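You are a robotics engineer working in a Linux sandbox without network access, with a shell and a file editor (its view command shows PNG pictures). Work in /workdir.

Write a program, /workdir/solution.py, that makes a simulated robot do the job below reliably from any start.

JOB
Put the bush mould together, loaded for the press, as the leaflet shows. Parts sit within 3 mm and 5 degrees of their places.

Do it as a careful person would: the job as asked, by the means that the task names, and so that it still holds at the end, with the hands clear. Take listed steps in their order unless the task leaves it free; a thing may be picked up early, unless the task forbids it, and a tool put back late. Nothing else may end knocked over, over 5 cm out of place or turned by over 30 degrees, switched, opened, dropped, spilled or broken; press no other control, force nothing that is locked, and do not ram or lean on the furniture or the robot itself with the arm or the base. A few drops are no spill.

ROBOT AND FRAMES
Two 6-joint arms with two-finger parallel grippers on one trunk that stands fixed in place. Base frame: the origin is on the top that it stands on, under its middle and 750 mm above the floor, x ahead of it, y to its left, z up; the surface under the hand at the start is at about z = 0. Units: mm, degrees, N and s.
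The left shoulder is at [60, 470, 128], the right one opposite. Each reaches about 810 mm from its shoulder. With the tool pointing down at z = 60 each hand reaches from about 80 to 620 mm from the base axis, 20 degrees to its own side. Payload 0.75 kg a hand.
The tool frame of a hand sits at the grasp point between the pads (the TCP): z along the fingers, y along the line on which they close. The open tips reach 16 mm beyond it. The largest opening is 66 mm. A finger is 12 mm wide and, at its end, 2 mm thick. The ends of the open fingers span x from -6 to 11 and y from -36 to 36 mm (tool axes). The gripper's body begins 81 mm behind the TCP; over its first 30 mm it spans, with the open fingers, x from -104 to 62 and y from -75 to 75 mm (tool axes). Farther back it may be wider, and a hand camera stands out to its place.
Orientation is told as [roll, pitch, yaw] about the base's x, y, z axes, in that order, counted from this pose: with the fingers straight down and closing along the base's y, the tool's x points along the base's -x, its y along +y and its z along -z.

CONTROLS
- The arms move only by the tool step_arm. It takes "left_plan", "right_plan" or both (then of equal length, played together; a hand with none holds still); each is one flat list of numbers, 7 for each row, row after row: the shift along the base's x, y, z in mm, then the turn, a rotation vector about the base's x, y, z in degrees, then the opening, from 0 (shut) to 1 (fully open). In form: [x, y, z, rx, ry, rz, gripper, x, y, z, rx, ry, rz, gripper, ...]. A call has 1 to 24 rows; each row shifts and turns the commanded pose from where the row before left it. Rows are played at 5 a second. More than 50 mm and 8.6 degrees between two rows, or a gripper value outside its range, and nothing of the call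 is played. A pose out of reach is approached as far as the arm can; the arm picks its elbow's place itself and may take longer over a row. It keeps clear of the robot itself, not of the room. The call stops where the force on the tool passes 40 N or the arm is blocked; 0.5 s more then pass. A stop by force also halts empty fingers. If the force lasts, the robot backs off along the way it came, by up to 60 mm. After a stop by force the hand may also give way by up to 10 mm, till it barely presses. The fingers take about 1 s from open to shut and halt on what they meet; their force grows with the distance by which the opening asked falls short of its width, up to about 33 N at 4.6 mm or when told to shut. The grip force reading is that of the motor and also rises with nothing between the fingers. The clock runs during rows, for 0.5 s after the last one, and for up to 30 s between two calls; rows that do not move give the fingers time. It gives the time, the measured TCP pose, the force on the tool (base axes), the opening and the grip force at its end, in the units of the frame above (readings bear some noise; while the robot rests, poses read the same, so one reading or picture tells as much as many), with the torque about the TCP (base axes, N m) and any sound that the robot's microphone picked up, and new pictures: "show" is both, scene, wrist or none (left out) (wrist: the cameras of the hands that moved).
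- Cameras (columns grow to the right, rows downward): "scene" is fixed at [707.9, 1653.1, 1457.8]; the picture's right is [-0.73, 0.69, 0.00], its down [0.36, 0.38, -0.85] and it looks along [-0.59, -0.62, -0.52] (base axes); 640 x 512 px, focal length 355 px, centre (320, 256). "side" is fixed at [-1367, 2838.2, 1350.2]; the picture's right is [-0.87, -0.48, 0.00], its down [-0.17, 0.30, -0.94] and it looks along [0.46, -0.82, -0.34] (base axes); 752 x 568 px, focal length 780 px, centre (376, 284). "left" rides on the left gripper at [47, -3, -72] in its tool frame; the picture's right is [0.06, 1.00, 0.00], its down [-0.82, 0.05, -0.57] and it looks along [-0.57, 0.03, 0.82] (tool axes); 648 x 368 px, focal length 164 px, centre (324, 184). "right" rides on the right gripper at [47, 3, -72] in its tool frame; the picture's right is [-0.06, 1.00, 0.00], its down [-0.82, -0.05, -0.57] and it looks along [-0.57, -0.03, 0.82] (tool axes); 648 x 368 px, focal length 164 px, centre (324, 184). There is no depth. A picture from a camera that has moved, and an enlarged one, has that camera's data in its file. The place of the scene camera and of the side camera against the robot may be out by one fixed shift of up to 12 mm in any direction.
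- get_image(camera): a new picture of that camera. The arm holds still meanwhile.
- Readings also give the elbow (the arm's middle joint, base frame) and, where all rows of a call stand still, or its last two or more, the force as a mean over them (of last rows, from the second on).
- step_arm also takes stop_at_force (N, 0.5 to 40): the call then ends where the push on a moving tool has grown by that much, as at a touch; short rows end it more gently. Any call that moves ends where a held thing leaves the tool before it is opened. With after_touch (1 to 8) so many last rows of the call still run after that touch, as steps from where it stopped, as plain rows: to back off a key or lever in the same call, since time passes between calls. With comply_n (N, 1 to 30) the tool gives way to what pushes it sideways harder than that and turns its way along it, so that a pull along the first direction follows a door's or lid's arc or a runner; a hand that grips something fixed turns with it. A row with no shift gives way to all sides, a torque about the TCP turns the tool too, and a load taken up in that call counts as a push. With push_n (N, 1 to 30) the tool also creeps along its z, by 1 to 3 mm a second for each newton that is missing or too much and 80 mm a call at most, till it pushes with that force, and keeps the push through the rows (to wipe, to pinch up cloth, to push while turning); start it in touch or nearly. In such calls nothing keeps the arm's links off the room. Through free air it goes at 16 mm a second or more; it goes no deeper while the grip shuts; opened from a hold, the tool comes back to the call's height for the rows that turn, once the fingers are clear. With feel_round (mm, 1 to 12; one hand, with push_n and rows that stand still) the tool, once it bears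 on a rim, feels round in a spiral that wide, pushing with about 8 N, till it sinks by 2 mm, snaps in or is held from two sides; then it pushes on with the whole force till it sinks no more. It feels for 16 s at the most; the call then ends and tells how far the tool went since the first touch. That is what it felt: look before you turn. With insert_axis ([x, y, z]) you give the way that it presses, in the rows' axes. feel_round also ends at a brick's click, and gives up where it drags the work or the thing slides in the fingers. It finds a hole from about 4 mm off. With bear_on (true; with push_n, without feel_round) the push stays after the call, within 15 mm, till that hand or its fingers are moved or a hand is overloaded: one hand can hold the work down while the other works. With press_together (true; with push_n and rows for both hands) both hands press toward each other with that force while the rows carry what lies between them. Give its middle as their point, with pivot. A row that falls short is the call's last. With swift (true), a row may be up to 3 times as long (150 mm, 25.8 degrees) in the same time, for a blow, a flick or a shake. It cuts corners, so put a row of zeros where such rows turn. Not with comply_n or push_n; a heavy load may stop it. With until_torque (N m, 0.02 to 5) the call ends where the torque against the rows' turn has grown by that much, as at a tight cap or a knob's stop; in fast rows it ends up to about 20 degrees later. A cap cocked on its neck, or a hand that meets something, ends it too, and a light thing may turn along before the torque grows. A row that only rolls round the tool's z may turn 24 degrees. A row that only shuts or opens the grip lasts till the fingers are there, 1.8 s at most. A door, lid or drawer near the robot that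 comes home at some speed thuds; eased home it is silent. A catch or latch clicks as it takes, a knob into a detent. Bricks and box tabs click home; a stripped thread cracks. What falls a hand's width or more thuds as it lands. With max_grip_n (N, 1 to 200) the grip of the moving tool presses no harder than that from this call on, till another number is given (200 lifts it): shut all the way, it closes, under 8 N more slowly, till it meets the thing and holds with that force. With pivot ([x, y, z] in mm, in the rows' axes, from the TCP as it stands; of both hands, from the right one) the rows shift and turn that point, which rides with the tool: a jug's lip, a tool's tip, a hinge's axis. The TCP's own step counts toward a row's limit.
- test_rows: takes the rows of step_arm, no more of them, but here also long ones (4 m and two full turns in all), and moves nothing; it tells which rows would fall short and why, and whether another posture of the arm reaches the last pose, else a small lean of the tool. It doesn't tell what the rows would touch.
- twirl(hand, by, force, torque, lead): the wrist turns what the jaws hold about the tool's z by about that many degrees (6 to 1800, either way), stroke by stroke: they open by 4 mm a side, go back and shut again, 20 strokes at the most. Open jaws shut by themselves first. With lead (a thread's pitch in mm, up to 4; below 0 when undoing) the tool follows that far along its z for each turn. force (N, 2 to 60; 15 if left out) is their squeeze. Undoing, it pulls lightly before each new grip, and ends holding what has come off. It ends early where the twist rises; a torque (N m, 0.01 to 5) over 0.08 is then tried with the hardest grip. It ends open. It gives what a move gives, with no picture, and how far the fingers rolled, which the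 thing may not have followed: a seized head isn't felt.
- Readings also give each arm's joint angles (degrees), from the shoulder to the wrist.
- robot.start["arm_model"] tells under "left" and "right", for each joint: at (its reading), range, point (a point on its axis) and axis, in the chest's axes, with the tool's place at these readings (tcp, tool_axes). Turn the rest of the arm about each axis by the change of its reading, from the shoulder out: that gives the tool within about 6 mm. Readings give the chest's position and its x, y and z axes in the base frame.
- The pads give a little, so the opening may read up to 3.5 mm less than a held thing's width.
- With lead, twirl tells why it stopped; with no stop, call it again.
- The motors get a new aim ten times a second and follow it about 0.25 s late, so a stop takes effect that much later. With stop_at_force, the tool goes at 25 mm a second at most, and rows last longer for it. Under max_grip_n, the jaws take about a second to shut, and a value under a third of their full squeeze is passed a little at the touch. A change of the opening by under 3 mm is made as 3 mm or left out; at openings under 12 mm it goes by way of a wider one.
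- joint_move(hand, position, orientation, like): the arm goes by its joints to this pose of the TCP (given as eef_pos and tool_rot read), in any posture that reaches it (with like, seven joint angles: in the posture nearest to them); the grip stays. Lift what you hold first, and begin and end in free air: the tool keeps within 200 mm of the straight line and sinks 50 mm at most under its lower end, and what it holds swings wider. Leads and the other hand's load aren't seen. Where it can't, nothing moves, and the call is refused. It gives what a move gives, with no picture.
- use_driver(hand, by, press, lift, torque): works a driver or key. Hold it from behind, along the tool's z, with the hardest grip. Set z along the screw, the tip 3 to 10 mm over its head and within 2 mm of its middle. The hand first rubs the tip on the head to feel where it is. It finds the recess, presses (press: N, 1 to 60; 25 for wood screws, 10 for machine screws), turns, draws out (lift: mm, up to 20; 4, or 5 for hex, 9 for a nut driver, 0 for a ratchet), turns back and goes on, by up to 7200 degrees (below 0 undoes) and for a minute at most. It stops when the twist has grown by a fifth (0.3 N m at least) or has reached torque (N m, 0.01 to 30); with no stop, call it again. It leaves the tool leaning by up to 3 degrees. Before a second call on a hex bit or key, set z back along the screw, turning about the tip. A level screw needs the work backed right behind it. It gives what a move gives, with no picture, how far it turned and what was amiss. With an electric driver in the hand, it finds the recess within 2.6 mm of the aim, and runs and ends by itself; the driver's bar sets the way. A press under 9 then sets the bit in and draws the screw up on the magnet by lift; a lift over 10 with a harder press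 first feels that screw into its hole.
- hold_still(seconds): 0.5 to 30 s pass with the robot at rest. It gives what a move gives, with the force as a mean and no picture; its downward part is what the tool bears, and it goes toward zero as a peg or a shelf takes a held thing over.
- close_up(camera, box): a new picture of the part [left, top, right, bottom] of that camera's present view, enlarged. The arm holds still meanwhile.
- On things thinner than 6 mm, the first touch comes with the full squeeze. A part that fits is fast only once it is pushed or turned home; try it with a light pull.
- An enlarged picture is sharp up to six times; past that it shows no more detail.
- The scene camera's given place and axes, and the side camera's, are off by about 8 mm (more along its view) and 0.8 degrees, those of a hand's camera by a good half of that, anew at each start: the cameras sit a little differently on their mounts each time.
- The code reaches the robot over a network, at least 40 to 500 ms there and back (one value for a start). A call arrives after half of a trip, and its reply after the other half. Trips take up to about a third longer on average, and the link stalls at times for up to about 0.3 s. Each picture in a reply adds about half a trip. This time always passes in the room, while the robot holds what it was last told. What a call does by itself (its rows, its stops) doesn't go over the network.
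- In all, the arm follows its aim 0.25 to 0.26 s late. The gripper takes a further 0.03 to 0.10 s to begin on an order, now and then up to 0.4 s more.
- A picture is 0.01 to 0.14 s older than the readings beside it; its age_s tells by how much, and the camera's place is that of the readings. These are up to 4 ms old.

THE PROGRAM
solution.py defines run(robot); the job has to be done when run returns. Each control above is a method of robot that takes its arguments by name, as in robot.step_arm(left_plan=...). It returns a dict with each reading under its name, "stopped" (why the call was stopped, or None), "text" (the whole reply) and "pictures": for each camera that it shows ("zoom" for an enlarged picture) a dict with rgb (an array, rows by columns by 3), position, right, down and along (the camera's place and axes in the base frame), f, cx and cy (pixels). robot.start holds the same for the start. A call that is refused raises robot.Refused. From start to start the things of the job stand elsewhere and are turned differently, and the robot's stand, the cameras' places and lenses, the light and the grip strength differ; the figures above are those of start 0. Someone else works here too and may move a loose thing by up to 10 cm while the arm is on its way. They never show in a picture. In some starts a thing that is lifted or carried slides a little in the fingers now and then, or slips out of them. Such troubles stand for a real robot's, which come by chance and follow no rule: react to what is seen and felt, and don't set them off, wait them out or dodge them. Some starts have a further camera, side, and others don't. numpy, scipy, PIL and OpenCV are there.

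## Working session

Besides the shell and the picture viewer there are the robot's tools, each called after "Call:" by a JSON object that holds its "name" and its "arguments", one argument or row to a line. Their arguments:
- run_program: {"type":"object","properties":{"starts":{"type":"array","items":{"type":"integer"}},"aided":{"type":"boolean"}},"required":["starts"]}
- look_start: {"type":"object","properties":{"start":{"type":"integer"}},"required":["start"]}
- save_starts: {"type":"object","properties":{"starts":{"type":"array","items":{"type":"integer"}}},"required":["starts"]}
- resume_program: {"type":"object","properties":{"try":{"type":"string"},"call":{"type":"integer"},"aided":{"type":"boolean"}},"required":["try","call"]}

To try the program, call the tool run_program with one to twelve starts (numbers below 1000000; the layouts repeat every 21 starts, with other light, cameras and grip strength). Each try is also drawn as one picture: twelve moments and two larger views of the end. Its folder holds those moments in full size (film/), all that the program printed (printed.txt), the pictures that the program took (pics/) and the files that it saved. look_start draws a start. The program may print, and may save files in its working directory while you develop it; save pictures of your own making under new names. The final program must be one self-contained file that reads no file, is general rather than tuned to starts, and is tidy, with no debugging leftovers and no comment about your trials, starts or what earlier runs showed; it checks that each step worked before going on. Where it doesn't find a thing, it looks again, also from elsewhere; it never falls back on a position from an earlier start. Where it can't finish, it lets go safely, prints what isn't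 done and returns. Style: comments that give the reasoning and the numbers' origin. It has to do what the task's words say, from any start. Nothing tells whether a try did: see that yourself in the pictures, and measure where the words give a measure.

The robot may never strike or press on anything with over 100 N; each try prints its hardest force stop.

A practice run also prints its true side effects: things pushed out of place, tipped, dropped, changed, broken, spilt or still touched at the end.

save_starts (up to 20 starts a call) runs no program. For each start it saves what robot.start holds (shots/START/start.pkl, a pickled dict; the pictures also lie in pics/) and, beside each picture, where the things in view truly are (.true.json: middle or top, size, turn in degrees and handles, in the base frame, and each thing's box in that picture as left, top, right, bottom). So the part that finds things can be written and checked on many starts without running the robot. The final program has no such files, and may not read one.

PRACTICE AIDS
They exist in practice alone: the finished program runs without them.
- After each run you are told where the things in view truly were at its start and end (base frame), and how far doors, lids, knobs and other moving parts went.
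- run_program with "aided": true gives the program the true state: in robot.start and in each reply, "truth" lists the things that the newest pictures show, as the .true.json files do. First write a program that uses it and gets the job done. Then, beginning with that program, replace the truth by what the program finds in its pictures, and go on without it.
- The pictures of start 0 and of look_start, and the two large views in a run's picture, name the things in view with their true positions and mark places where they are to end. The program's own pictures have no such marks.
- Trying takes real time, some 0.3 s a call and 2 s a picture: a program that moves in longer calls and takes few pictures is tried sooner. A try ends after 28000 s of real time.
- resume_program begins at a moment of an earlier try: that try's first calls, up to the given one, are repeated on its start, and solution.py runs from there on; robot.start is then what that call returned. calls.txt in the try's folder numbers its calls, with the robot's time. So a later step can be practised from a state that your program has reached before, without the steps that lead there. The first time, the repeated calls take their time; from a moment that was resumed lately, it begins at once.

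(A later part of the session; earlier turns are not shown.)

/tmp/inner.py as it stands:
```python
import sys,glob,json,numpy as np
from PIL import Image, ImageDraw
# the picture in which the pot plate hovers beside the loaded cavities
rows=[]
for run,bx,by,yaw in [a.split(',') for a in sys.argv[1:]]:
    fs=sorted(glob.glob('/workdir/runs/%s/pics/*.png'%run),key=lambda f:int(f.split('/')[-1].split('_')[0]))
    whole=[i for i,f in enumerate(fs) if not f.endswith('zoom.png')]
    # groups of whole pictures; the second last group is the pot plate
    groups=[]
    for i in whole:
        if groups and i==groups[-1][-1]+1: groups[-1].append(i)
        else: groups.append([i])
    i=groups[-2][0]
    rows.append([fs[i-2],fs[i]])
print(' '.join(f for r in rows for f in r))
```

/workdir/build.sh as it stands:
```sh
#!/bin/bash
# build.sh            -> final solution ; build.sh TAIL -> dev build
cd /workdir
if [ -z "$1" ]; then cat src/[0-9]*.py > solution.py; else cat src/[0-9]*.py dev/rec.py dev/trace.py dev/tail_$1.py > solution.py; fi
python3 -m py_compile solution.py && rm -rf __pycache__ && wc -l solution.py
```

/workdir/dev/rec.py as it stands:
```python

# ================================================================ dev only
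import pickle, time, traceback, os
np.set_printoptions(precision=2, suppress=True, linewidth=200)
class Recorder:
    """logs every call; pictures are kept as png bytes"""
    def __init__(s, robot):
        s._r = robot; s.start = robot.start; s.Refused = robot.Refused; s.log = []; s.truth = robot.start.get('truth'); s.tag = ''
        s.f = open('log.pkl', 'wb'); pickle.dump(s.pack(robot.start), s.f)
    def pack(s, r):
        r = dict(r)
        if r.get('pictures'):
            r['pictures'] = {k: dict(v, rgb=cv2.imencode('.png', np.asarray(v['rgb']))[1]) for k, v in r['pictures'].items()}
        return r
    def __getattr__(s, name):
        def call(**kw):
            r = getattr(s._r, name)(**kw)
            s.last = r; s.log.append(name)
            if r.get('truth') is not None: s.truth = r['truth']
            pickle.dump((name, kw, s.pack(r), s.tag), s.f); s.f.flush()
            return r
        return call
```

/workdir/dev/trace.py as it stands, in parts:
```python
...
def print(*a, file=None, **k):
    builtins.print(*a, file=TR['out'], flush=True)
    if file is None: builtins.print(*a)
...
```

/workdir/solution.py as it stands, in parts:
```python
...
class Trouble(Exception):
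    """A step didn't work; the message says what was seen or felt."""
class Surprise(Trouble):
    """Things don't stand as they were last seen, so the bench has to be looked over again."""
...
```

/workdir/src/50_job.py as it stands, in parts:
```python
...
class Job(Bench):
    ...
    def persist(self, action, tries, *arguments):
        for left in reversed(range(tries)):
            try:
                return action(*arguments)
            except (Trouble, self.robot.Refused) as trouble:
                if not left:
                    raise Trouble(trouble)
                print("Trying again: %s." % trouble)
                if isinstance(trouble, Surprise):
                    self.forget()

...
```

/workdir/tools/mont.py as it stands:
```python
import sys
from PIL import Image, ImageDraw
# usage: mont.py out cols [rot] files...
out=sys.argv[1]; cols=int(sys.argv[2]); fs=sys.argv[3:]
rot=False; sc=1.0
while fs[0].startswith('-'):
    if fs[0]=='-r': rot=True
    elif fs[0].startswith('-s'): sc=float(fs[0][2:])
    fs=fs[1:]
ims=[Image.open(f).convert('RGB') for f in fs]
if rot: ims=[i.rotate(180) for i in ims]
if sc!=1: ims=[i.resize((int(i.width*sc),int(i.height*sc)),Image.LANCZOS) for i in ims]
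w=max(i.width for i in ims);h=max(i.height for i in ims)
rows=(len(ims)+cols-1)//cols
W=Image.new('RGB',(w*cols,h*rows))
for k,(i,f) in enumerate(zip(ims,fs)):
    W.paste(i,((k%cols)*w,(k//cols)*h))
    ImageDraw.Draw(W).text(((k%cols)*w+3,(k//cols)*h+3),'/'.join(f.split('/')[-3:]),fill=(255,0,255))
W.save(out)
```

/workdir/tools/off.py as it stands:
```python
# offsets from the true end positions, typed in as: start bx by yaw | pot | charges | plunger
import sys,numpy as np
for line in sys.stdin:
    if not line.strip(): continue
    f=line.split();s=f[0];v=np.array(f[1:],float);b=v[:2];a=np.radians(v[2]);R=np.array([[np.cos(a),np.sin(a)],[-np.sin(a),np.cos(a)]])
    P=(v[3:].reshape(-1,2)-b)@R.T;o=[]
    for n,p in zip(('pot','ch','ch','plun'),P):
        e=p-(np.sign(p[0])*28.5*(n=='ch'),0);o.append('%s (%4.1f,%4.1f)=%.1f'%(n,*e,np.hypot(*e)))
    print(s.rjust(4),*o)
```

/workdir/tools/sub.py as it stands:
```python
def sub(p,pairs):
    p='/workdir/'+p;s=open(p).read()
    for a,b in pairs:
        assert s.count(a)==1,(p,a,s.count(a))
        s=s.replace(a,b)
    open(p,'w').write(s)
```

```bash
cd /workdir; cp dev/final_078.py solution.py; grep -v "step off\|slide z" runs/081*/trace.txt | cut -c1-260
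```

```text
[  20   37s]     travel off [0.9 0.2 0.2] deg [-2.   1.4 -5.5] mm
[  47  122s] calibrated [265.2 -49.2] -80.4 [[1.0, 0.2, -0.3, -1.6, -1.0, 0.8, 0.2, 0.7, -0.3, 1.7, -0.8, -3.2, -0.0, 0.1, -0.1, -1.3, 1.9, 0.0], [-1.7, -0.0, -0.7, 3.8, 3.4, -0.8, 0.0, 0.5, -0.4, -1.9, -1.1, 0.8, 0.3, 0.4, -0.1, 1.3, -1.9, -0.3]]
[  64  148s]     travel off [-0.1  0.2 -0.1] deg [-7.  -4.1 -0.9] mm
[  78  219s] stock: missing [] [265.4 -49.7] [('pin block', [405, -17, 11]), ('leaflet', [504, -39, 3]), ('leaflet', [501, 678, 0]), ('cavity plate', [133, -78, 13]), ('pot plate', [332, -286, 11]), ('plunger plate', [434, -370, 11]), ('rubber charge', [354, 2
[  78  220s] PLAN guide pin 86.0 left from [409.  87.] ease 19.1/20.0 lean 30 share 1 
[  80  246s]   look [ 0.1 -0.1 -0.1] deg [ 0.2 -0.1 -0.4] mm #0 merits 0.76/99
[  88  257s]   picked: opening 15.1 off [1.7 0.1 0.1] deg [-1.5 -0.6 -1.8] mm
[  90  267s]     travel off [0.4 0.  0.1] deg [ 0.7  1.2 -6.8] mm
[  91  268s]   in hand [-0.7  0.2  0.4] deg [-0.5  0.4  0.2] mm
[  91  268s]   aim: base [-0.  0. -0.] deg [-0.7  0.8 -0. ] mm #1 merits 0.57/99 0.75/107 0.70/106 [70. 42. 52. -4. 58.  8.]
[  98  283s]   enter: True
[  99  286s]   lower: True [-0.1 -0.  -0.3] deg [-0.1  0.8 -0.2] mm F [ 1.5 -4.2  0. ]
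[ 103  296s]     travel off [-1.4  0.  -0.4] deg [ 0.1 -2.6  6.1] mm
[ 104  297s]   SITS guide pin [0. 0. 0.] deg [ 0.3 -0.1 -0. ] mm home 0.69 raised 0.69
[ 104  297s]        #2 merits 0.77/179 0.76/179 0.69/94
[ 104  316s] PLAN guide pin -86.0 right from [ 336. -112.] ease 10.2/20.2 lean -8 share 0 RELAY
[ 108  343s]   look [ 0.1 -1.7 -0.2] deg [0.4 0.  0.7] mm #3 merits 0.54/102
[ 114  352s]   picked: opening 15.1 off [-0.2 -0.2 -0.2] deg [-0.1 -0.  -0.7] mm
[ 117  363s]   in hand [-0.2 -6.   0.3] deg [14.2 -0.1 10.3] mm
[ 124  379s]   stood #4 merits 0.54/90
[ 124  379s] PLAN guide pin -86.0 right from [ 180. -250.] ease 20.3/19.4 lean 0 share 1 
[ 126  386s]     travel off [ 0.2 -0.8  1.6] deg [ 4.2  4.1 -6. ] mm
[ 127  387s]   look [-0.3  0.1 -0. ] deg [2.3 0.1 0.9] mm #5 merits 0.70/121
[ 135  396s]   picked: opening 15.1 off [-0.5 -0.   0.3] deg [-0.3  0.2  0.3] mm
[ 138  405s]   in hand [-0.2  0.  -0. ] deg [-0.1  0.  -0.3] mm
[ 138  405s]   aim: base [-0.  0. -0.] deg [-0.6  0.7 -1.1] mm #6 merits 0.61/106 0.76/112 0.74/112 [72. 42. 47. -5. 89.  1.]
[ 144  415s]   enter: True
[ 148  422s]   lower: True [-0.1  0.2 -0.1] deg [ 0.7  0.2 -0.6] mm F [-1.1 -3.2  9.7]
[ 153  429s]   SITS guide pin [-0.1  0.1  0. ] deg [-0.3 -0.1 -0.1] mm home 0.65 raised 0.67
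[ 153  429s]        #7 merits 0.80/183 0.79/183 0.65/94
Stopping, as the test ends after the guide pins. Not in the mould: core pin, core pin, core pin, inner tube, inner tube, inner tube, cavity plate, outer shell, outer shell, outer shell, pot plate, rubber charge, rubber charge, plunger plate.
[ 156  435s] end
```

```bash
cd /workdir; cmp solution.py dev/final_078.py && echo "solution = final_078"; diff -r dev/src_078 src; ls -d runs/08*; python3 tools/mont.py /tmp/v.png 2 -s1 runs/081_start714/ann/00[3457]*.jpg
```

```text
solution = final_078
diff -r dev/src_078/40_bench.py src/40_bench.py
8a9
> ON_ITS_SIDE = turn([0, np.pi / 2, 0])
16a18,21
> def is_plate(kind):
>     return kind.length > 100
> 
> 
18c23
<     return 3 * DEG < tilt_of(T) < 45 * DEG
---
>     return 3 * DEG < tilt_of(T) < 88 * DEG
49a55,70
> def top_of(body):
>     """The height of a level body's top, and the corners between which it lies."""
>     corners = apply(body.T, body.shape.corners())
>     return corners[:, 2].max(), np.array([corners[:, :2].min(0), corners[:, :2].max(0)])
> 
> 
> def settled(T, kind, plates):
>     """How a pin that is level at T comes to rest among `plates`: at the slope that brings its middle lowest."""
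>     slopes, along = np.arange(-56, 57, 2)[:, None] * DEG, np.linspace(-0.5, 0.5, 45) * kind.height
>     points = apply(T, (along * np.cos(slopes))[..., None] * UP)
>     ground = np.max([top_of(body)[0] * (np.abs(apply(inverse(body.T), points)[..., :2])
>                                         < (body.kind.length / 2, body.kind.width / 2)).all(-1) for body in plates], 0)
>     heights = (ground + along * np.sin(slopes)).max(1) + kind.width / 2
>     return shifted(T, (heights.min() - T[2, 3]) * UP) @ pose(turn([0, slopes[heights.argmin(), 0], 0]))
> 
> 
212a234,241
>     def propped(self, kind, plates, views, count):
>         """Pins that lean on the edge of one of `plates`. From above they look much like level ones at its height."""
>         starts = []
>         for height, area in map(top_of, plates):
>             rest, area = pose(ON_ITS_SIDE, height * UP), area + [[-kind.height / 2], [kind.height / 2]]
>             starts += [settled(T, kind, plates) for T in candidates(kind.shape, rest, np.pi, views, *area, 50)]
>         return self.recognise(kind, filter(is_askew, starts), views, count, 4)
> 
260,268c289,292
<         # What has slipped from a hand may lie on its side, or on top of something.
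<         supports = [(0.0, BENCH)]
<         for body in self.built() + blocks + self.loose:
<             if body.kind.length > 100:
<                 corners = apply(body.T, body.shape.corners())
<                 supports.append((corners[:, 2].max(), (corners[:, :2].min(0), corners[:, :2].max(0))))
<         for (height, area), kind in itertools.product(supports, kinds):
<             lying = [pose(turn([0, np.pi / 2, 0]), kind.width / 2 * UP)] if kind.is_round else []
<             for rest in lying + [kind.rest]:
---
>         # What has slipped from a hand may lie on its side, on top of something, or against it.
>         plates = [body for body in self.built() + blocks + self.loose if is_plate(body.kind)]
>         for (height, area), kind in itertools.product([(0.0, BENCH), *map(top_of, plates)], kinds):
>             for rest in [pose(ON_ITS_SIDE, kind.width / 2 * UP)] * kind.is_round + [kind.rest]:
270a295,297
>         for kind in (GUIDE_PIN, CORE_PIN):
>             if missing(kind):
>                 self.loose += self.propped(kind, plates, views, missing(kind))
diff -r dev/src_078/50_job.py src/50_job.py
29,32d28
< def is_plate(kind):
<     return kind.length > 100
< 
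< 
runs/080_start714
runs/081_start714
```

View /tmp/v.png

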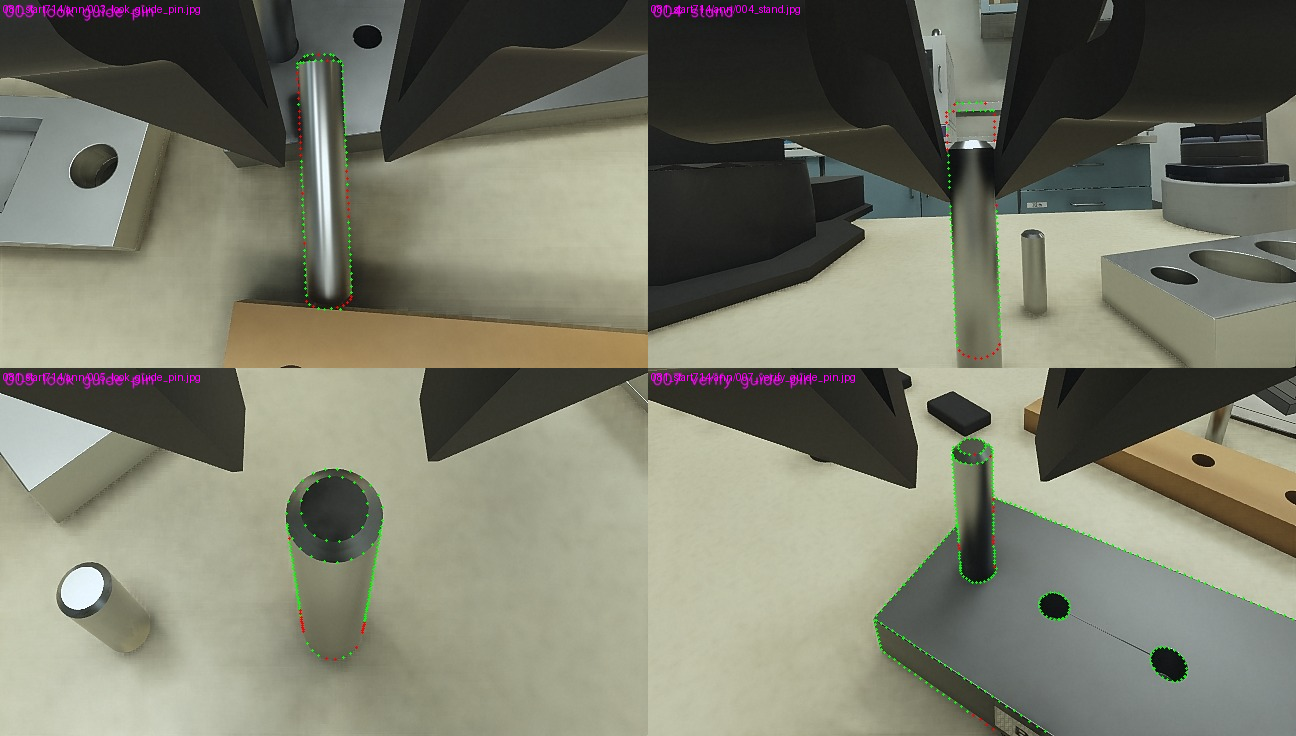

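```bash
cd /workdir; ./build.sh; cp solution.py dev/final_082.py; rm -rf dev/src_082; cp -r src dev/src_082; python3 -m pyflakes solution.py 2>&1 | head; grep -n "pickle\|open(\|truth\|start [0-9]" solution.py | grep -v room_to_open; for d in runs/078_start70[0-3] runs/078_start71[01] runs/079_start71[2-5] runs/079_start723; do echo $d $(stat -c %y $d/solution.py | cut -c12-19) $(stat -c %y $d/calls.txt | cut -c12-19) $(stat -c %y $(ls $d/pics/*.png | head -1) | cut -c12-19); done
```

```text
2054 solution.py
python3.13: No module named pyflakes
runs/078_start700 15:51:05 00:00:00 00:00:00
runs/078_start701 15:51:02 00:00:00 00:00:00
runs/078_start702 15:51:25 00:00:00 00:00:00
runs/078_start703 15:51:05 00:00:00 00:00:00
runs/078_start710 15:51:28 00:00:00 00:00:00
runs/078_start711 15:51:25 00:00:00 00:00:00
runs/079_start712 16:30:37 00:00:00 00:00:00
runs/079_start713 16:31:13 00:00:00 00:00:00
runs/079_start714 16:30:57 00:00:00 00:00:00
runs/079_start715 16:31:16 00:00:00 00:00:00
runs/079_start723 16:30:37 00:00:00 00:00:00
```

```bash
cd /workdir; for f in runs/*/printed.txt; do n=$(grep "^Trying again" $f | uniq -c | sort -rn | head -1); c=$(echo $n | cut -d' ' -f1); [ -n "$c" ] && [ "$c" -ge 3 ] && echo "$f $n | $(tail -1 $f | cut -c1-50)"; done | cut -c1-220
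cd tools; python3 - <<'E'
from sub import sub
sub('src/50_job.py',[('''        for left in reversed(range(tries)):
            try:
                return action(*arguments)
            except (Trouble, self.robot.Refused) as trouble:
                if not left:
                    raise Trouble(trouble)
''','''        """Try again after any trouble; but one that comes five times running won't go away."""
        troubles = []
        while True:
            try:
                return action(*arguments)
            except (Trouble, self.robot.Refused) as trouble:
                troubles.append(str(trouble))
                if len(troubles) == tries or troubles[-5:].count(troubles[-1]) == 5:
                    raise Trouble(trouble)
''')])
E
cd ..; ./build.sh; python3 - <<'E'
import solution as S, itertools, io, contextlib
class R: 
    class Refused(Exception): pass
j=S.Job.__new__(S.Job); j.robot=R
def count(msgs,tries):
    it=iter(msgs); n=[0]
    def act():
        n[0]+=1; m=next(it)
        if m: raise S.Surprise(m)
        return 'ok'
    with contextlib.redirect_stdout(io.StringIO()):
        try: r=j.persist(act,tries)
        except S.Trouble as t: r=str(t)
    return n[0],r
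print(count(itertools.repeat('a'),14),count(itertools.cycle('ab'),14),count(list('aaaabaaaa')+[''],14),count(itertools.repeat('a'),3))
E
rm -rf __pycache__
```

```text
runs/012_start0/printed.txt       5 Trying again: neither arm can bring a outer shell to its place. | [ 415  876s] end
runs/012_start5/printed.txt       6 Trying again: neither arm can bring a outer shell to its place. | [ 368  834s] end
runs/015_start0/printed.txt       7 Trying again: the rubber charge can't reach its place as it sits in the hand. | [ 608 1167s] end
runs/015_start12/printed.txt      14 Trying again: the rubber charge can't reach its place as it sits in the hand. | [ 856 1670s] end
runs/015_start5/printed.txt       7 Trying again: neither arm can bring a core pin to its place. | [ 216  450s] end
runs/015_start7/printed.txt       7 Trying again: neither arm can bring a core pin to its place. | [ 176  332s] end
runs/018_start5/printed.txt       8 Trying again: something holds the left hand back. | [ 423  889s] end
runs/023_start16/printed.txt       3 Trying again: the outer shell can't reach its place as it sits in the hand. | [ 701 1736s] end
runs/023_start4/printed.txt       6 Trying again: no outer shell is in sight. | [ 891 3242s] end
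runs/025_start31/printed.txt      13 Trying again: neither arm can bring a inner tube to its place. | Stopping, as neither arm can bring a inner tube to
runs/036_start116/printed.txt       7 Trying again: the mould isn't where it was. | Stopping, as the mould isn't where it was. Not in 
runs/046_start116/printed.txt      12 Trying again: the inner tube doesn't go in. | Stopping, as the inner tube doesn't go in. Not in 
runs/061_start422/printed.txt      13 Trying again: neither arm can bring the core pin to its place. | Stopping, as neither arm can bring the core pin to
runs/065_start400/printed.txt       7 Trying again: the outer shell doesn't show between the fingers as it should. | The left hand isn't clear: the outer shell doesn't
runs/065_start411/printed.txt       5 Trying again: the core pin doesn't show between the fingers as it should. | The right hand isn't clear: the core pin doesn't s
runs/065_start417/printed.txt       7 Trying again: the outer shell doesn't show between the fingers as it should. | The left hand isn't clear: the outer shell doesn't
runs/067_start507/printed.txt      13 Trying again: neither arm can bring the inner tube to its place. | Stopping, as neither arm can bring the inner tube 
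runs/072_start616/printed.txt       8 Trying again: neither arm can bring the guide pin to its place. | Stopping, as neither arm can bring the guide pin t
runs/079_start714/printed.txt       5 Trying again: no guide pin is in sight. | Stopping, as neither arm can bring the guide pin t
2057 solution.py
(5, 'a') (14, 'b') (10, 'ok') (3, 'a')
```

```bash
cd /workdir; cp solution.py dev/final_082.py; rm -rf dev/src_082; cp -r src dev/src_082; grep -c "is together" runs/{012_start0,012_start5,015_start0,015_start12,015_start5,015_start7,018_start5,023_start4}/printed.txt
```

```text
runs/012_start0/printed.txt:0
runs/012_start5/printed.txt:0
runs/015_start0/printed.txt:0
runs/015_start12/printed.txt:0
runs/015_start5/printed.txt:0
runs/015_start7/printed.txt:0
runs/018_start5/printed.txt:0
runs/023_start4/printed.txt:0
```

Call:
{"name": "run_program", "arguments": {
  "starts": [798,800,802,804,806,808,810,812,814,816]
}}

```text
start 798: the program ran to its end; ended at 889 s after 539 calls; force stops 0; side effects: none; picture: runs/082_start798/film.png
truly, at the start (base frame, mm): mould base middle [268.0, -50.0, 12.0], turned -80.0 degrees; guide pin middle [410.0, 89.0, 50.0], turned -94.0 degrees; guide pin middle [396.0, -119.0, 50.0], turned -94.0 degrees; inner tube middle [340.0, 299.0, 12.0], turned -71.0 degrees; outer shell middle [485.0, 271.0, 12.0], turned -179.0 degrees; core pin middle [460.0, -8.0, 20.0], turned 69.0 degrees; inner tube middle [297.0, 267.0, 12.0], turned -11.0 degrees; outer shell middle [275.0, 205.0, 12.0], turned 104.0 degrees; inner tube middle [245.0, 309.0, 12.0], turned 106.0 degrees; outer shell middle [151.0, 333.0, 12.0], turned 77.0 degrees; cavity plate middle [136.0, -80.0, 12.0], turned -77.0 degrees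; pot plate middle [337.0, -285.0, 10.0], turned -90.0 degrees; rubber charge middle [354.0, 251.0, 6.0], turned 177.0 degrees; rubber charge middle [366.0, 162.0, 6.0], turned -97.0 degrees; plunger plate middle [440.0, -367.0, 11.0], turned 101.0 degrees; pin block middle [403.0, -15.0, 10.0], turned -94.0 degrees
truly, at the end (base frame, mm): mould base middle [268.0, -50.0, 12.0], turned -80.0 degrees; guide pin middle [252.0, 35.0, 51.0], turned -112.0 degrees; guide pin middle [283.0, -134.0, 51.0], turned -85.0 degrees; inner tube middle [260.0, -3.0, 36.0], turned -92.0 degrees; outer shell middle [268.0, -49.0, 36.0], turned 21.0 degrees; core pin middle [260.0, -3.0, 27.0], turned 111.0 degrees; inner tube middle [268.0, -49.0, 36.0], turned -47.0 degrees; outer shell middle [276.0, -96.0, 36.0], turned 77.0 degrees; inner tube middle [276.0, -95.0, 36.0], turned 76.0 degrees; outer shell middle [259.0, -3.0, 36.0], turned 56.0 degrees; cavity plate middle [267.0, -49.0, 36.0], turned -80.0 degrees; pot plate middle [267.0, -50.0, 58.0], turned -80.0 degrees; rubber charge middle [273.0, -79.0, 58.0], turned 101.0 degrees; rubber charge middle [263.0, -22.0, 58.0], turned -80.0 degrees; plunger plate middle [267.0, -50.0, 75.0], turned 100.0 degrees; set button middle [235.0, 357.0, 6.0], turned -40.0 degrees
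The mould is together and loaded.

start 800: the program ran to its end; ended at 920 s after 556 calls; force stops 0; side effects: none; picture: runs/082_start800/film.png
truly, at the start (base frame, mm): mould base middle [297.0, -41.0, 12.0], turned -95.0 degrees; guide pin middle [440.0, 102.0, 50.0], turned -91.0 degrees; guide pin middle [436.0, -106.0, 50.0], turned -91.0 degrees; core pin middle [243.0, 169.0, 20.0], turned 121.0 degrees; inner tube middle [165.0, 200.0, 12.0], turned 11.0 degrees; outer shell middle [150.0, -29.0, 12.0], turned 110.0 degrees; core pin middle [218.0, -17.0, 20.0], turned 61.0 degrees; inner tube middle [172.0, 315.0, 12.0], turned 89.0 degrees; outer shell middle [59.0, 184.0, 12.0], turned -143.0 degrees; core pin middle [424.0, -160.0, 20.0], turned 92.0 degrees; inner tube middle [207.0, 81.0, 12.0], turned 15.0 degrees; outer shell middle [439.0, 193.0, 12.0], turned 89.0 degrees; cavity plate middle [171.0, -194.0, 12.0], turned -79.0 degrees; pot plate middle [327.0, -310.0, 10.0], turned -113.0 degrees; rubber charge middle [506.0, 193.0, 6.0], turned -140.0 degrees; rubber charge middle [303.0, 176.0, 6.0], turned -97.0 degrees
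truly, at the end (base frame, mm): mould base middle [297.0, -41.0, 12.0], turned -95.0 degrees; guide pin middle [305.0, 45.0, 51.0], turned -106.0 degrees; guide pin middle [290.0, -127.0, 51.0], turned -84.0 degrees; core pin middle [301.0, 6.0, 27.0], turned -92.0 degrees; inner tube middle [301.0, 6.0, 36.0], turned -21.0 degrees; outer shell middle [294.0, -87.0, 36.0], turned 125.0 degrees; core pin middle [293.0, -88.0, 27.0], turned 73.0 degrees; inner tube middle [297.0, -41.0, 36.0], turned 145.0 degrees; outer shell middle [302.0, 6.0, 36.0], turned -154.0 degrees; inner tube middle [293.0, -87.0, 36.0], turned -153.0 degrees; outer shell middle [298.0, -41.0, 36.0], turned 142.0 degrees; cavity plate middle [298.0, -41.0, 36.0], turned -95.0 degrees; pot plate middle [298.0, -41.0, 58.0], turned -95.0 degrees; rubber charge middle [300.0, -13.0, 58.0], turned 85.0 degrees; rubber charge middle [296.0, -68.0, 58.0], turned -95.0 degrees; plunger plate middle [297.0, -41.0, 75.0], turned 85.0 degrees
The mould is together and loaded.

start 802: the program ran to its end; ended at 975 s after 580 calls; force stops 0; side effects: none; picture: runs/082_start802/film.png
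truly, at the start (base frame, mm): mould base middle [242.0, 5.0, 12.0], turned -84.0 degrees; guide pin middle [406.0, 111.0, 50.0], turned -92.0 degrees; guide pin middle [397.0, -97.0, 50.0], turned -92.0 degrees; core pin middle [237.0, 155.0, 20.0], turned -12.0 degrees; inner tube middle [162.0, 257.0, 12.0], turned -78.0 degrees; outer shell middle [11.0, 126.0, 12.0], turned -148.0 degrees; core pin middle [311.0, 209.0, 20.0], turned 98.0 degrees; inner tube middle [81.0, 18.0, 12.0], turned -87.0 degrees; outer shell middle [346.0, 357.0, 12.0], turned 122.0 degrees; core pin middle [154.0, -14.0, 20.0], turned 13.0 degrees; inner tube middle [265.0, 228.0, 12.0], turned -139.0 degrees; outer shell middle [374.0, 188.0, 12.0], turned 175.0 degrees; cavity plate middle [74.0, -236.0, 12.0], turned -44.0 degrees; pot plate middle [253.0, -283.0, 10.0], turned -90.0 degrees; rubber charge middle [101.0, 145.0, 6.0], turned -116.0 degrees; rubber charge middle [461.0, 262.0, 6.0], turned 96.0 degrees
truly, at the end (base frame, mm): mould base middle [242.0, 5.0, 12.0], turned -84.0 degrees; guide pin middle [233.0, 91.0, 51.0], turned -118.0 degrees; guide pin middle [251.0, -80.0, 51.0], turned -73.0 degrees; core pin middle [237.0, 52.0, 27.0], turned -34.0 degrees; inner tube middle [242.0, 5.0, 36.0], turned -104.0 degrees; outer shell middle [237.0, 52.0, 36.0], turned -178.0 degrees; core pin middle [247.0, -41.0, 27.0], turned 60.0 degrees; inner tube middle [237.0, 52.0, 36.0], turned -154.0 degrees; outer shell middle [247.0, -41.0, 36.0], turned 51.0 degrees; core pin middle [242.0, 5.0, 27.0], turned 4.0 degrees; inner tube middle [247.0, -41.0, 36.0], turned -178.0 degrees; outer shell middle [242.0, 5.0, 36.0], turned 141.0 degrees; cavity plate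 middle [242.0, 6.0, 36.0], turned -84.0 degrees; pot plate middle [242.0, 5.0, 58.0], turned -84.0 degrees; rubber charge middle [245.0, -24.0, 58.0], turned -84.0 degrees; rubber charge middle [239.0, 34.0, 58.0], turned -84.0 degrees
Trying again: the inner tube isn't where it was.
The mould is together and loaded.

start 804: the program ran to its end; ended at 1055 s after 543 calls; force stops 0; side effects: none; picture: runs/082_start804/film.png
truly, at the start (base frame, mm): mould base middle [301.0, -14.0, 12.0], turned -95.0 degrees; guide pin middle [441.0, 96.0, 50.0], turned -84.0 degrees; guide pin middle [461.0, -111.0, 50.0], turned -84.0 degrees; core pin middle [337.0, -165.0, 20.0], turned 148.0 degrees; inner tube middle [169.0, -20.0, 12.0], turned -11.0 degrees; outer shell middle [569.0, 230.0, 12.0], turned 18.0 degrees; core pin middle [224.0, 179.0, 20.0], turned 43.0 degrees; inner tube middle [349.0, 215.0, 12.0], turned 17.0 degrees; outer shell middle [425.0, 199.0, 12.0], turned 121.0 degrees; core pin middle [167.0, -60.0, 20.0], turned 121.0 degrees; inner tube middle [351.0, 287.0, 12.0], turned 37.0 degrees; outer shell middle [86.0, 148.0, 12.0], turned 71.0 degrees; cavity plate middle [172.0, -240.0, 12.0], turned 149.0 degrees; pot plate middle [331.0, -304.0, 10.0], turned -94.0 degrees; rubber charge middle [109.0, 30.0, 6.0], turned 118.0 degrees; rubber charge middle [294.0, 180.0, 6.0], turned -103.0 degrees
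truly, at the end (base frame, mm): mould base middle [301.0, -14.0, 12.0], turned -95.0 degrees; guide pin middle [307.0, 72.0, 51.0], turned -106.0 degrees; guide pin middle [294.0, -100.0, 51.0], turned -80.0 degrees; core pin middle [305.0, 33.0, 27.0], turned -173.0 degrees; inner tube middle [297.0, -61.0, 36.0], turned -1.0 degrees; outer shell middle [304.0, 33.0, 36.0], turned -60.0 degrees; core pin middle [297.0, -61.0, 27.0], turned -8.0 degrees; inner tube middle [305.0, 33.0, 36.0], turned -48.0 degrees; core pin middle [301.0, -14.0, 27.0], turned 100.0 degrees; inner tube middle [301.0, -14.0, 36.0], turned 2.0 degrees; outer shell middle [297.0, -61.0, 36.0], turned 68.0 degrees; cavity plate middle [300.0, -14.0, 36.0], turned 86.0 degrees; pot plate middle [300.0, -14.0, 58.0], turned -94.0 degrees; rubber charge middle [302.0, 14.0, 58.0], turned 85.0 degrees; rubber charge middle [298.0, -43.0, 58.0], turned -95.0 degrees; plunger plate middle [300.0, -15.0, 75.0], turned -94.0 degrees
The mould is together and loaded.

start 806: the program ran to its end; ended at 1057 s after 618 calls; force stops 0; side effects: none; picture: runs/082_start806/film.png
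truly, at the start (base frame, mm): mould base middle [297.0, -31.0, 12.0], turned -90.0 degrees; guide pin middle [451.0, 74.0, 50.0], turned -96.0 degrees; guide pin middle [429.0, -133.0, 50.0], turned -96.0 degrees; core pin middle [377.0, -129.0, 20.0], turned 142.0 degrees; inner tube middle [221.0, 106.0, 12.0], turned -82.0 degrees; outer shell middle [444.0, 147.0, 12.0], turned -70.0 degrees; core pin middle [192.0, -21.0, 20.0], turned -118.0 degrees; inner tube middle [105.0, 168.0, 12.0], turned 46.0 degrees; outer shell middle [372.0, 177.0, 12.0], turned 4.0 degrees; core pin middle [112.0, -41.0, 20.0], turned 146.0 degrees; inner tube middle [191.0, 286.0, 12.0], turned -14.0 degrees; outer shell middle [125.0, 340.0, 12.0], turned -68.0 degrees; cavity plate middle [119.0, -243.0, 12.0], turned -11.0 degrees; pot plate middle [294.0, -304.0, 10.0], turned -91.0 degrees; rubber charge middle [542.0, 269.0, 6.0], turned 98.0 degrees; rubber charge middle [146.0, 37.0, 6.0], turned -64.0 degrees
truly, at the end (base frame, mm): mould base middle [297.0, -31.0, 12.0], turned -90.0 degrees; guide pin middle [296.0, 55.0, 51.0], turned -96.0 degrees; guide pin middle [298.0, -117.0, 51.0], turned -77.0 degrees; core pin middle [297.0, -31.0, 27.0], turned 157.0 degrees; inner tube middle [297.0, 17.0, 36.0], turned -105.0 degrees; outer shell middle [297.0, -31.0, 36.0], turned -11.0 degrees; core pin middle [297.0, -78.0, 27.0], turned -102.0 degrees; inner tube middle [297.0, -31.0, 36.0], turned -159.0 degrees; outer shell middle [297.0, -78.0, 36.0], turned -34.0 degrees; inner tube middle [298.0, -78.0, 36.0], turned -60.0 degrees; outer shell middle [297.0, 16.0, 36.0], turned 85.0 degrees; cavity plate middle [297.0, -31.0, 36.0], turned 90.0 degrees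; pot plate middle [297.0, -31.0, 58.0], turned -90.0 degrees; rubber charge middle [297.0, -3.0, 58.0], turned 90.0 degrees; rubber charge middle [297.0, -60.0, 58.0], turned -89.0 degrees; plunger plate middle [298.0, -31.0, 75.0], turned -90.0 degrees
Trying again: the left arm was stopped: stopped in row 5 (left hand): the held thing left the tool; the commanded pose is now the measured one.
Trying again: the fingers stand 0.0 mm apart, so they don't hold the inner tube.
Trying again: the inner tube isn't where it was.
The mould is together and loaded.

start 808: the program ran to its end; ended at 1190 s after 633 calls; force stops 0; side effects: none; picture: runs/082_start808/film.png
truly, at the start (base frame, mm): mould base middle [253.0, 23.0, 12.0], turned -102.0 degrees; guide pin middle [412.0, 86.0, 50.0], turned -92.0 degrees; guide pin middle [406.0, -121.0, 50.0], turned -92.0 degrees; core pin middle [463.0, 272.0, 20.0], turned -66.0 degrees; inner tube middle [380.0, 196.0, 12.0], turned -156.0 degrees; outer shell middle [94.0, 101.0, 12.0], turned -31.0 degrees; core pin middle [397.0, -179.0, 20.0], turned -55.0 degrees; inner tube middle [303.0, 399.0, 12.0], turned -144.0 degrees; outer shell middle [120.0, 31.0, 12.0], turned 11.0 degrees; core pin middle [62.0, -37.0, 20.0], turned -179.0 degrees; inner tube middle [207.0, 345.0, 12.0], turned 160.0 degrees; outer shell middle [307.0, 219.0, 12.0], turned 22.0 degrees; cavity plate middle [199.0, -228.0, 12.0], turned -99.0 degrees; pot plate middle [39.0, -187.0, 10.0], turned 115.0 degrees; rubber charge middle [60.0, 186.0, 6.0], turned 157.0 degrees; rubber charge middle [228.0, 195.0, 6.0], turned -70.0 degrees
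truly, at the end (base frame, mm): mould base middle [253.0, 23.0, 12.0], turned -102.0 degrees; guide pin middle [271.0, 107.0, 51.0], turned -107.0 degrees; guide pin middle [236.0, -62.0, 51.0], turned -68.0 degrees; inner tube middle [243.0, -23.0, 36.0], turned 150.0 degrees; outer shell middle [254.0, 23.0, 36.0], turned -12.0 degrees; inner tube middle [253.0, 23.0, 36.0], turned 157.0 degrees; outer shell middle [244.0, -23.0, 36.0], turned -5.0 degrees; inner tube middle [263.0, 69.0, 36.0], turned 17.0 degrees; outer shell middle [263.0, 69.0, 36.0], turned -26.0 degrees; cavity plate middle [253.0, 23.0, 36.0], turned -102.0 degrees; pot plate middle [254.0, 22.0, 58.0], turned 78.0 degrees; rubber charge middle [247.0, -5.0, 58.0], turned 79.0 degrees; rubber charge middle [259.0, 50.0, 58.0], turned -102.0 degrees; plunger plate middle [253.0, 22.0, 75.0], turned 78.0 degrees; set button middle [251.0, 407.0, 6.0], turned -80.0 degrees; set button middle [185.0, 407.0, 6.0], turned -40.0 degrees
Trying again: the left arm was stopped: stopped in row 7 (left hand): the held thing left the tool; the commanded pose is now the measured one.
Trying again: the fingers stand 0.0 mm apart, so they don't hold the inner tube.
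The mould is together and loaded.

start 810: the program ran to its end; ended at 1093 s after 668 calls; force stops 0; side effects: none; picture: runs/082_start810/film.png
truly, at the start (base frame, mm): mould base middle [290.0, 20.0, 12.0], turned -90.0 degrees; guide pin middle [449.0, 129.0, 50.0], turned -91.0 degrees; guide pin middle [444.0, -79.0, 50.0], turned -91.0 degrees; core pin middle [504.0, -219.0, 20.0], turned 152.0 degrees; inner tube middle [148.0, 129.0, 12.0], turned 174.0 degrees; outer shell middle [169.0, 24.0, 12.0], turned 49.0 degrees; core pin middle [50.0, 182.0, 20.0], turned 77.0 degrees; inner tube middle [379.0, 30.0, 12.0], turned 86.0 degrees; outer shell middle [350.0, 194.0, 12.0], turned -15.0 degrees; core pin middle [68.0, -158.0, 20.0], turned -89.0 degrees; inner tube middle [208.0, 223.0, 12.0], turned -130.0 degrees; outer shell middle [247.0, 330.0, 12.0], turned 73.0 degrees; cavity plate middle [236.0, -230.0, 12.0], turned 93.0 degrees; pot plate middle [325.0, -263.0, 10.0], turned -84.0 degrees; rubber charge middle [360.0, 276.0, 6.0], turned 172.0 degrees; rubber charge middle [511.0, 328.0, 6.0], turned 150.0 degrees
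truly, at the end (base frame, mm): mould base middle [290.0, 20.0, 12.0], turned -90.0 degrees; guide pin middle [290.0, -66.0, 51.0], turned -124.0 degrees; guide pin middle [290.0, 106.0, 51.0], turned -79.0 degrees; outer shell middle [290.0, 67.0, 36.0], turned -144.0 degrees; inner tube middle [290.0, 67.0, 36.0], turned 56.0 degrees; outer shell middle [290.0, -27.0, 36.0], turned -53.0 degrees; inner tube middle [290.0, -27.0, 36.0], turned -162.0 degrees; outer shell middle [290.0, 20.0, 36.0], turned 58.0 degrees; cavity plate middle [291.0, 21.0, 36.0], turned 90.0 degrees; pot plate middle [290.0, 20.0, 58.0], turned 90.0 degrees; rubber charge middle [290.0, -7.0, 58.0], turned 90.0 degrees; rubber charge middle [291.0, 48.0, 58.0], turned 89.0 degrees; plunger plate middle [290.0, 20.0, 75.0], turned -90.0 degrees; set button middle [235.0, 407.0, 6.0], turned -40.0 degrees; set button middle [301.0, 407.0, 6.0], turned -80.0 degrees; set button middle [235.0, 471.0, 6.0], turned -65.0 degrees
The guide pin came to rest 23 mm above its place; aiming again.
Trying again: the outer shell isn't where it was.
Trying again: the right arm was stopped: stopped in row 8 (right hand): the held thing left the tool; the commanded pose is now the measured one.
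Trying again: the fingers stand 0.0 mm apart, so they don't hold the outer shell.
Trying again: the outer shell sits 18.8 mm and 14.1 degrees off its place.
The mould is together and loaded.

start 812: the program ran to its end; ended at 1741 s after 935 calls; force stops 0; side effects: none; picture: runs/082_start812/film.png
truly, at the start (base frame, mm): mould base middle [240.0, 20.0, 12.0], turned -90.0 degrees; guide pin middle [365.0, 124.0, 50.0], turned -90.0 degrees; guide pin middle [365.0, -84.0, 50.0], turned -90.0 degrees; core pin middle [107.0, -9.0, 20.0], turned 73.0 degrees; inner tube middle [421.0, 38.0, 12.0], turned -56.0 degrees; outer shell middle [209.0, 335.0, 12.0], turned 154.0 degrees; core pin middle [312.0, 95.0, 20.0], turned -136.0 degrees; inner tube middle [424.0, 137.0, 12.0], turned 84.0 degrees; outer shell middle [404.0, 342.0, 12.0], turned -168.0 degrees; core pin middle [100.0, -122.0, 20.0], turned -149.0 degrees; inner tube middle [148.0, 148.0, 12.0], turned -162.0 degrees; outer shell middle [205.0, 255.0, 12.0], turned 159.0 degrees; cavity plate middle [193.0, -230.0, 12.0], turned -88.0 degrees; pot plate middle [296.0, -226.0, 10.0], turned -83.0 degrees; rubber charge middle [97.0, 295.0, 6.0], turned -156.0 degrees; rubber charge middle [283.0, 252.0, 6.0], turned 24.0 degrees
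truly, at the end (base frame, mm): mould base middle [240.0, 20.0, 12.0], turned -90.0 degrees; guide pin middle [240.0, -66.0, 51.0], turned -112.0 degrees; guide pin middle [240.0, 106.0, 51.0], turned -121.0 degrees; inner tube middle [240.0, 67.0, 36.0], turned 34.0 degrees; outer shell middle [240.0, -27.0, 36.0], turned 120.0 degrees; core pin middle [240.0, 20.0, 27.0], turned -149.0 degrees; inner tube middle [240.0, 20.0, 36.0], turned 174.0 degrees; outer shell middle [241.0, 19.0, 36.0], turned 149.0 degrees; inner tube middle [240.0, -26.0, 36.0], turned -173.0 degrees; outer shell middle [240.0, 67.0, 36.0], turned 136.0 degrees; cavity plate middle [240.0, 20.0, 36.0], turned -90.0 degrees; pot plate middle [240.0, 20.0, 58.0], turned -90.0 degrees; rubber charge middle [240.0, 49.0, 58.0], turned 90.0 degrees; rubber charge middle [240.0, -8.0, 58.0], turned -89.0 degrees; plunger plate middle [240.0, 19.0, 75.0], turned -90.0 degrees; set button middle [251.0, 407.0, 6.0], turned -80.0 degrees
Trying again: the right arm was stopped: stopped in row 11 (right hand): the held thing left the tool; the commanded pose is now the measured one.
Trying again: the fingers stand 0.0 mm apart, so they don't hold the guide pin.
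Trying again: the guide pin isn't where it was.
Trying again: neither arm can bring the guide pin to its place.
Trying again: the guide pin isn't where it was.
Trying again: neither arm can bring the guide pin to its place.
Trying again: the right arm was stopped: stopped in row 7 (right hand): the held thing left the tool; the commanded pose is now the measured one.
Trying again: the fingers stand 0.0 mm apart, so they don't hold the guide pin.
Trying again: neither arm can bring the guide pin to its place.
The outer shell came to rest 15 mm above its place; aiming again.
The mould is together and loaded.

start 814: the program ran to its end; ended at 980 s after 556 calls; force stops 0; side effects: none; picture: runs/082_start814/film.png
truly, at the start (base frame, mm): mould base middle [305.0, -27.0, 12.0], turned -84.0 degrees; guide pin middle [415.0, 74.0, 50.0], turned -90.0 degrees; guide pin middle [415.0, -134.0, 50.0], turned -90.0 degrees; core pin middle [106.0, -45.0, 20.0], turned 160.0 degrees; inner tube middle [37.0, 71.0, 12.0], turned 42.0 degrees; outer shell middle [256.0, 170.0, 12.0], turned 106.0 degrees; core pin middle [363.0, -170.0, 20.0], turned 0.0 degrees; inner tube middle [219.0, -32.0, 12.0], turned -142.0 degrees; outer shell middle [174.0, 26.0, 12.0], turned 145.0 degrees; core pin middle [322.0, 148.0, 20.0], turned -74.0 degrees; inner tube middle [482.0, 316.0, 12.0], turned -179.0 degrees; outer shell middle [313.0, 269.0, 12.0], turned 78.0 degrees; cavity plate middle [99.0, -223.0, 12.0], turned 3.0 degrees; pot plate middle [296.0, -309.0, 10.0], turned -102.0 degrees; rubber charge middle [434.0, 234.0, 6.0], turned -102.0 degrees; rubber charge middle [153.0, 322.0, 6.0], turned -89.0 degrees
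truly, at the end (base frame, mm): mould base middle [305.0, -27.0, 12.0], turned -84.0 degrees; guide pin middle [297.0, 58.0, 51.0], turned -106.0 degrees; guide pin middle [314.0, -113.0, 51.0], turned -91.0 degrees; outer shell middle [305.0, -28.0, 36.0], turned -6.0 degrees; inner tube middle [310.0, -74.0, 36.0], turned -135.0 degrees; outer shell middle [311.0, -74.0, 36.0], turned 166.0 degrees; core pin middle [310.0, -74.0, 27.0], turned -112.0 degrees; inner tube middle [305.0, -27.0, 36.0], turned 127.0 degrees; outer shell middle [301.0, 20.0, 36.0], turned 48.0 degrees; cavity plate middle [305.0, -27.0, 36.0], turned 96.0 degrees; pot plate middle [305.0, -27.0, 58.0], turned -84.0 degrees; rubber charge middle [308.0, -55.0, 58.0], turned -84.0 degrees; rubber charge middle [303.0, 1.0, 58.0], turned -84.0 degrees; plunger plate middle [306.0, -28.0, 75.0], turned -84.0 degrees; set button middle [235.0, 357.0, 6.0], turned -40.0 degrees; set button middle [235.0, 421.0, 6.0], turned -65.0 degrees
The inner tube came to rest 23 mm above its place; aiming again.
The mould is together and loaded.

start 816: the program ran to its end; ended at 1107 s after 552 calls; force stops 0; side effects: none; picture: runs/082_start816/film.png
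truly, at the start (base frame, mm): mould base middle [310.0, -5.0, 12.0], turned -88.0 degrees; guide pin middle [406.0, 77.0, 50.0], turned -80.0 degrees; guide pin middle [441.0, -128.0, 50.0], turned -80.0 degrees; core pin middle [428.0, 256.0, 20.0], turned -6.0 degrees; inner tube middle [280.0, 242.0, 12.0], turned 132.0 degrees; outer shell middle [197.0, -104.0, 12.0], turned -167.0 degrees; core pin middle [478.0, 161.0, 20.0], turned -158.0 degrees; inner tube middle [317.0, 138.0, 12.0], turned -72.0 degrees; outer shell middle [370.0, 146.0, 12.0], turned -105.0 degrees; core pin middle [231.0, 61.0, 20.0], turned -146.0 degrees; inner tube middle [376.0, 288.0, 12.0], turned -146.0 degrees; outer shell middle [208.0, 217.0, 12.0], turned 12.0 degrees; cavity plate middle [140.0, -288.0, 12.0], turned -157.0 degrees; pot plate middle [319.0, -282.0, 10.0], turned -103.0 degrees; rubber charge middle [154.0, -2.0, 6.0], turned 156.0 degrees; rubber charge middle [135.0, 109.0, 6.0], turned 16.0 degrees
truly, at the end (base frame, mm): mould base middle [310.0, -5.0, 12.0], turned -88.0 degrees; guide pin middle [307.0, 81.0, 51.0], turned -95.0 degrees; guide pin middle [313.0, -91.0, 51.0], turned -58.0 degrees; core pin middle [310.0, -5.0, 27.0], turned -34.0 degrees; inner tube middle [311.0, -52.0, 36.0], turned 90.0 degrees; outer shell middle [312.0, -52.0, 36.0], turned -152.0 degrees; core pin middle [309.0, 42.0, 27.0], turned 100.0 degrees; inner tube middle [309.0, 42.0, 36.0], turned 97.0 degrees; outer shell middle [309.0, 42.0, 36.0], turned -106.0 degrees; core pin middle [312.0, -52.0, 27.0], turned 52.0 degrees; inner tube middle [310.0, -5.0, 36.0], turned -175.0 degrees; outer shell middle [311.0, -5.0, 36.0], turned 10.0 degrees; cavity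 plate middle [310.0, -5.0, 36.0], turned -88.0 degrees; pot plate middle [310.0, -5.0, 58.0], turned -88.0 degrees; rubber charge middle [312.0, -33.0, 58.0], turned -88.0 degrees; rubber charge middle [309.0, 24.0, 58.0], turned 92.0 degrees
Trying again: the cavity plate isn't where it was.
The mould is together and loaded.
```

```bash
cd /workdir; cmp solution.py dev/final_082.py && cmp solution.py runs/082_start798/solution.py && echo "solution.py is the tested build"; python3 tools/off.py <<'E'
798 268 -50 -80 267 -50 273 -79 263 -22 267 -50
800 297 -41 -95 298 -41 300 -13 296 -68 297 -41
802 242 5 -84 242 5 245 -24 239 34
804 301 -14 -95 300 -14 302 14 298 -43 300 -15
806 297 -31 -90 297 -31 297 -3 297 -60 298 -31
808 253 23 -102 254 22 247 -5 259 50 253 22
810 290 20 -90 290 20 290 -7 291 48 290 20
812 240 20 -90 240 20 240 49 240 -8 240 19
814 305 -27 -84 305 -27 308 -55 303 1 306 -28
816 310 -5 -88 310 -5 312 -33 309 24
E
S="798 800 802 804 806 808 810 812 814 816"
fs=""; for s in $S; do fs="$fs $(ls runs/082_start$s/pics/*.png | sort -t/ -k4 -n | tail -1)"; done; python3 tools/mont.py /tmp/w.png 4 -s0.5 $fs
python3 tools/mont.py /tmp/v.png 4 -s0.55 $(python3 /tmp/inner.py $(for s in $S; do echo 082_start$s,0,0,0; done))
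```

```text
solution.py is the tested build
 798 pot (-0.2,-1.0)=1.0 ch ( 0.9,-0.1)=0.9 ch ( 0.1,-0.1)=0.1 plun (-0.2,-1.0)=1.0
 800 pot (-0.1, 1.0)=1.0 ch ( 0.3, 0.5)=0.6 ch (-1.5, 1.4)=2.0 plun ( 0.0, 0.0)=0.0
 802 pot ( 0.0, 0.0)=0.0 ch ( 0.7,-0.0)=0.7 ch (-0.7, 0.0)=0.7
 804 pot ( 0.1,-1.0)=1.0 ch ( 0.5,-1.4)=1.5 ch ( 0.7,-0.5)=0.8 plun ( 1.1,-0.9)=1.4
 806 pot ( 0.0, 0.0)=0.0 ch ( 0.5, 0.0)=0.5 ch ( 0.5,-0.0)=0.5 plun ( 0.0, 1.0)=1.0
 808 pot ( 0.8, 1.2)=1.4 ch ( 0.1,-0.0)=0.1 ch ( 0.8, 0.3)=0.9 plun ( 1.0, 0.2)=1.0
 810 pot ( 0.0, 0.0)=0.0 ch (-1.5,-0.0)=1.5 ch ( 0.5, 1.0)=1.1 plun ( 0.0, 0.0)=0.0
 812 pot ( 0.0, 0.0)=0.0 ch (-0.5, 0.0)=0.5 ch (-0.5,-0.0)=0.5 plun ( 1.0,-0.0)=1.0
 814 pot ( 0.0, 0.0)=0.0 ch (-0.3, 0.1)=0.3 ch ( 0.4, 0.9)=1.0 plun ( 1.1, 0.9)=1.4
 816 pot ( 0.0, 0.0)=0.0 ch (-0.4, 1.0)=1.1 ch (-0.5, 0.0)=0.5
```

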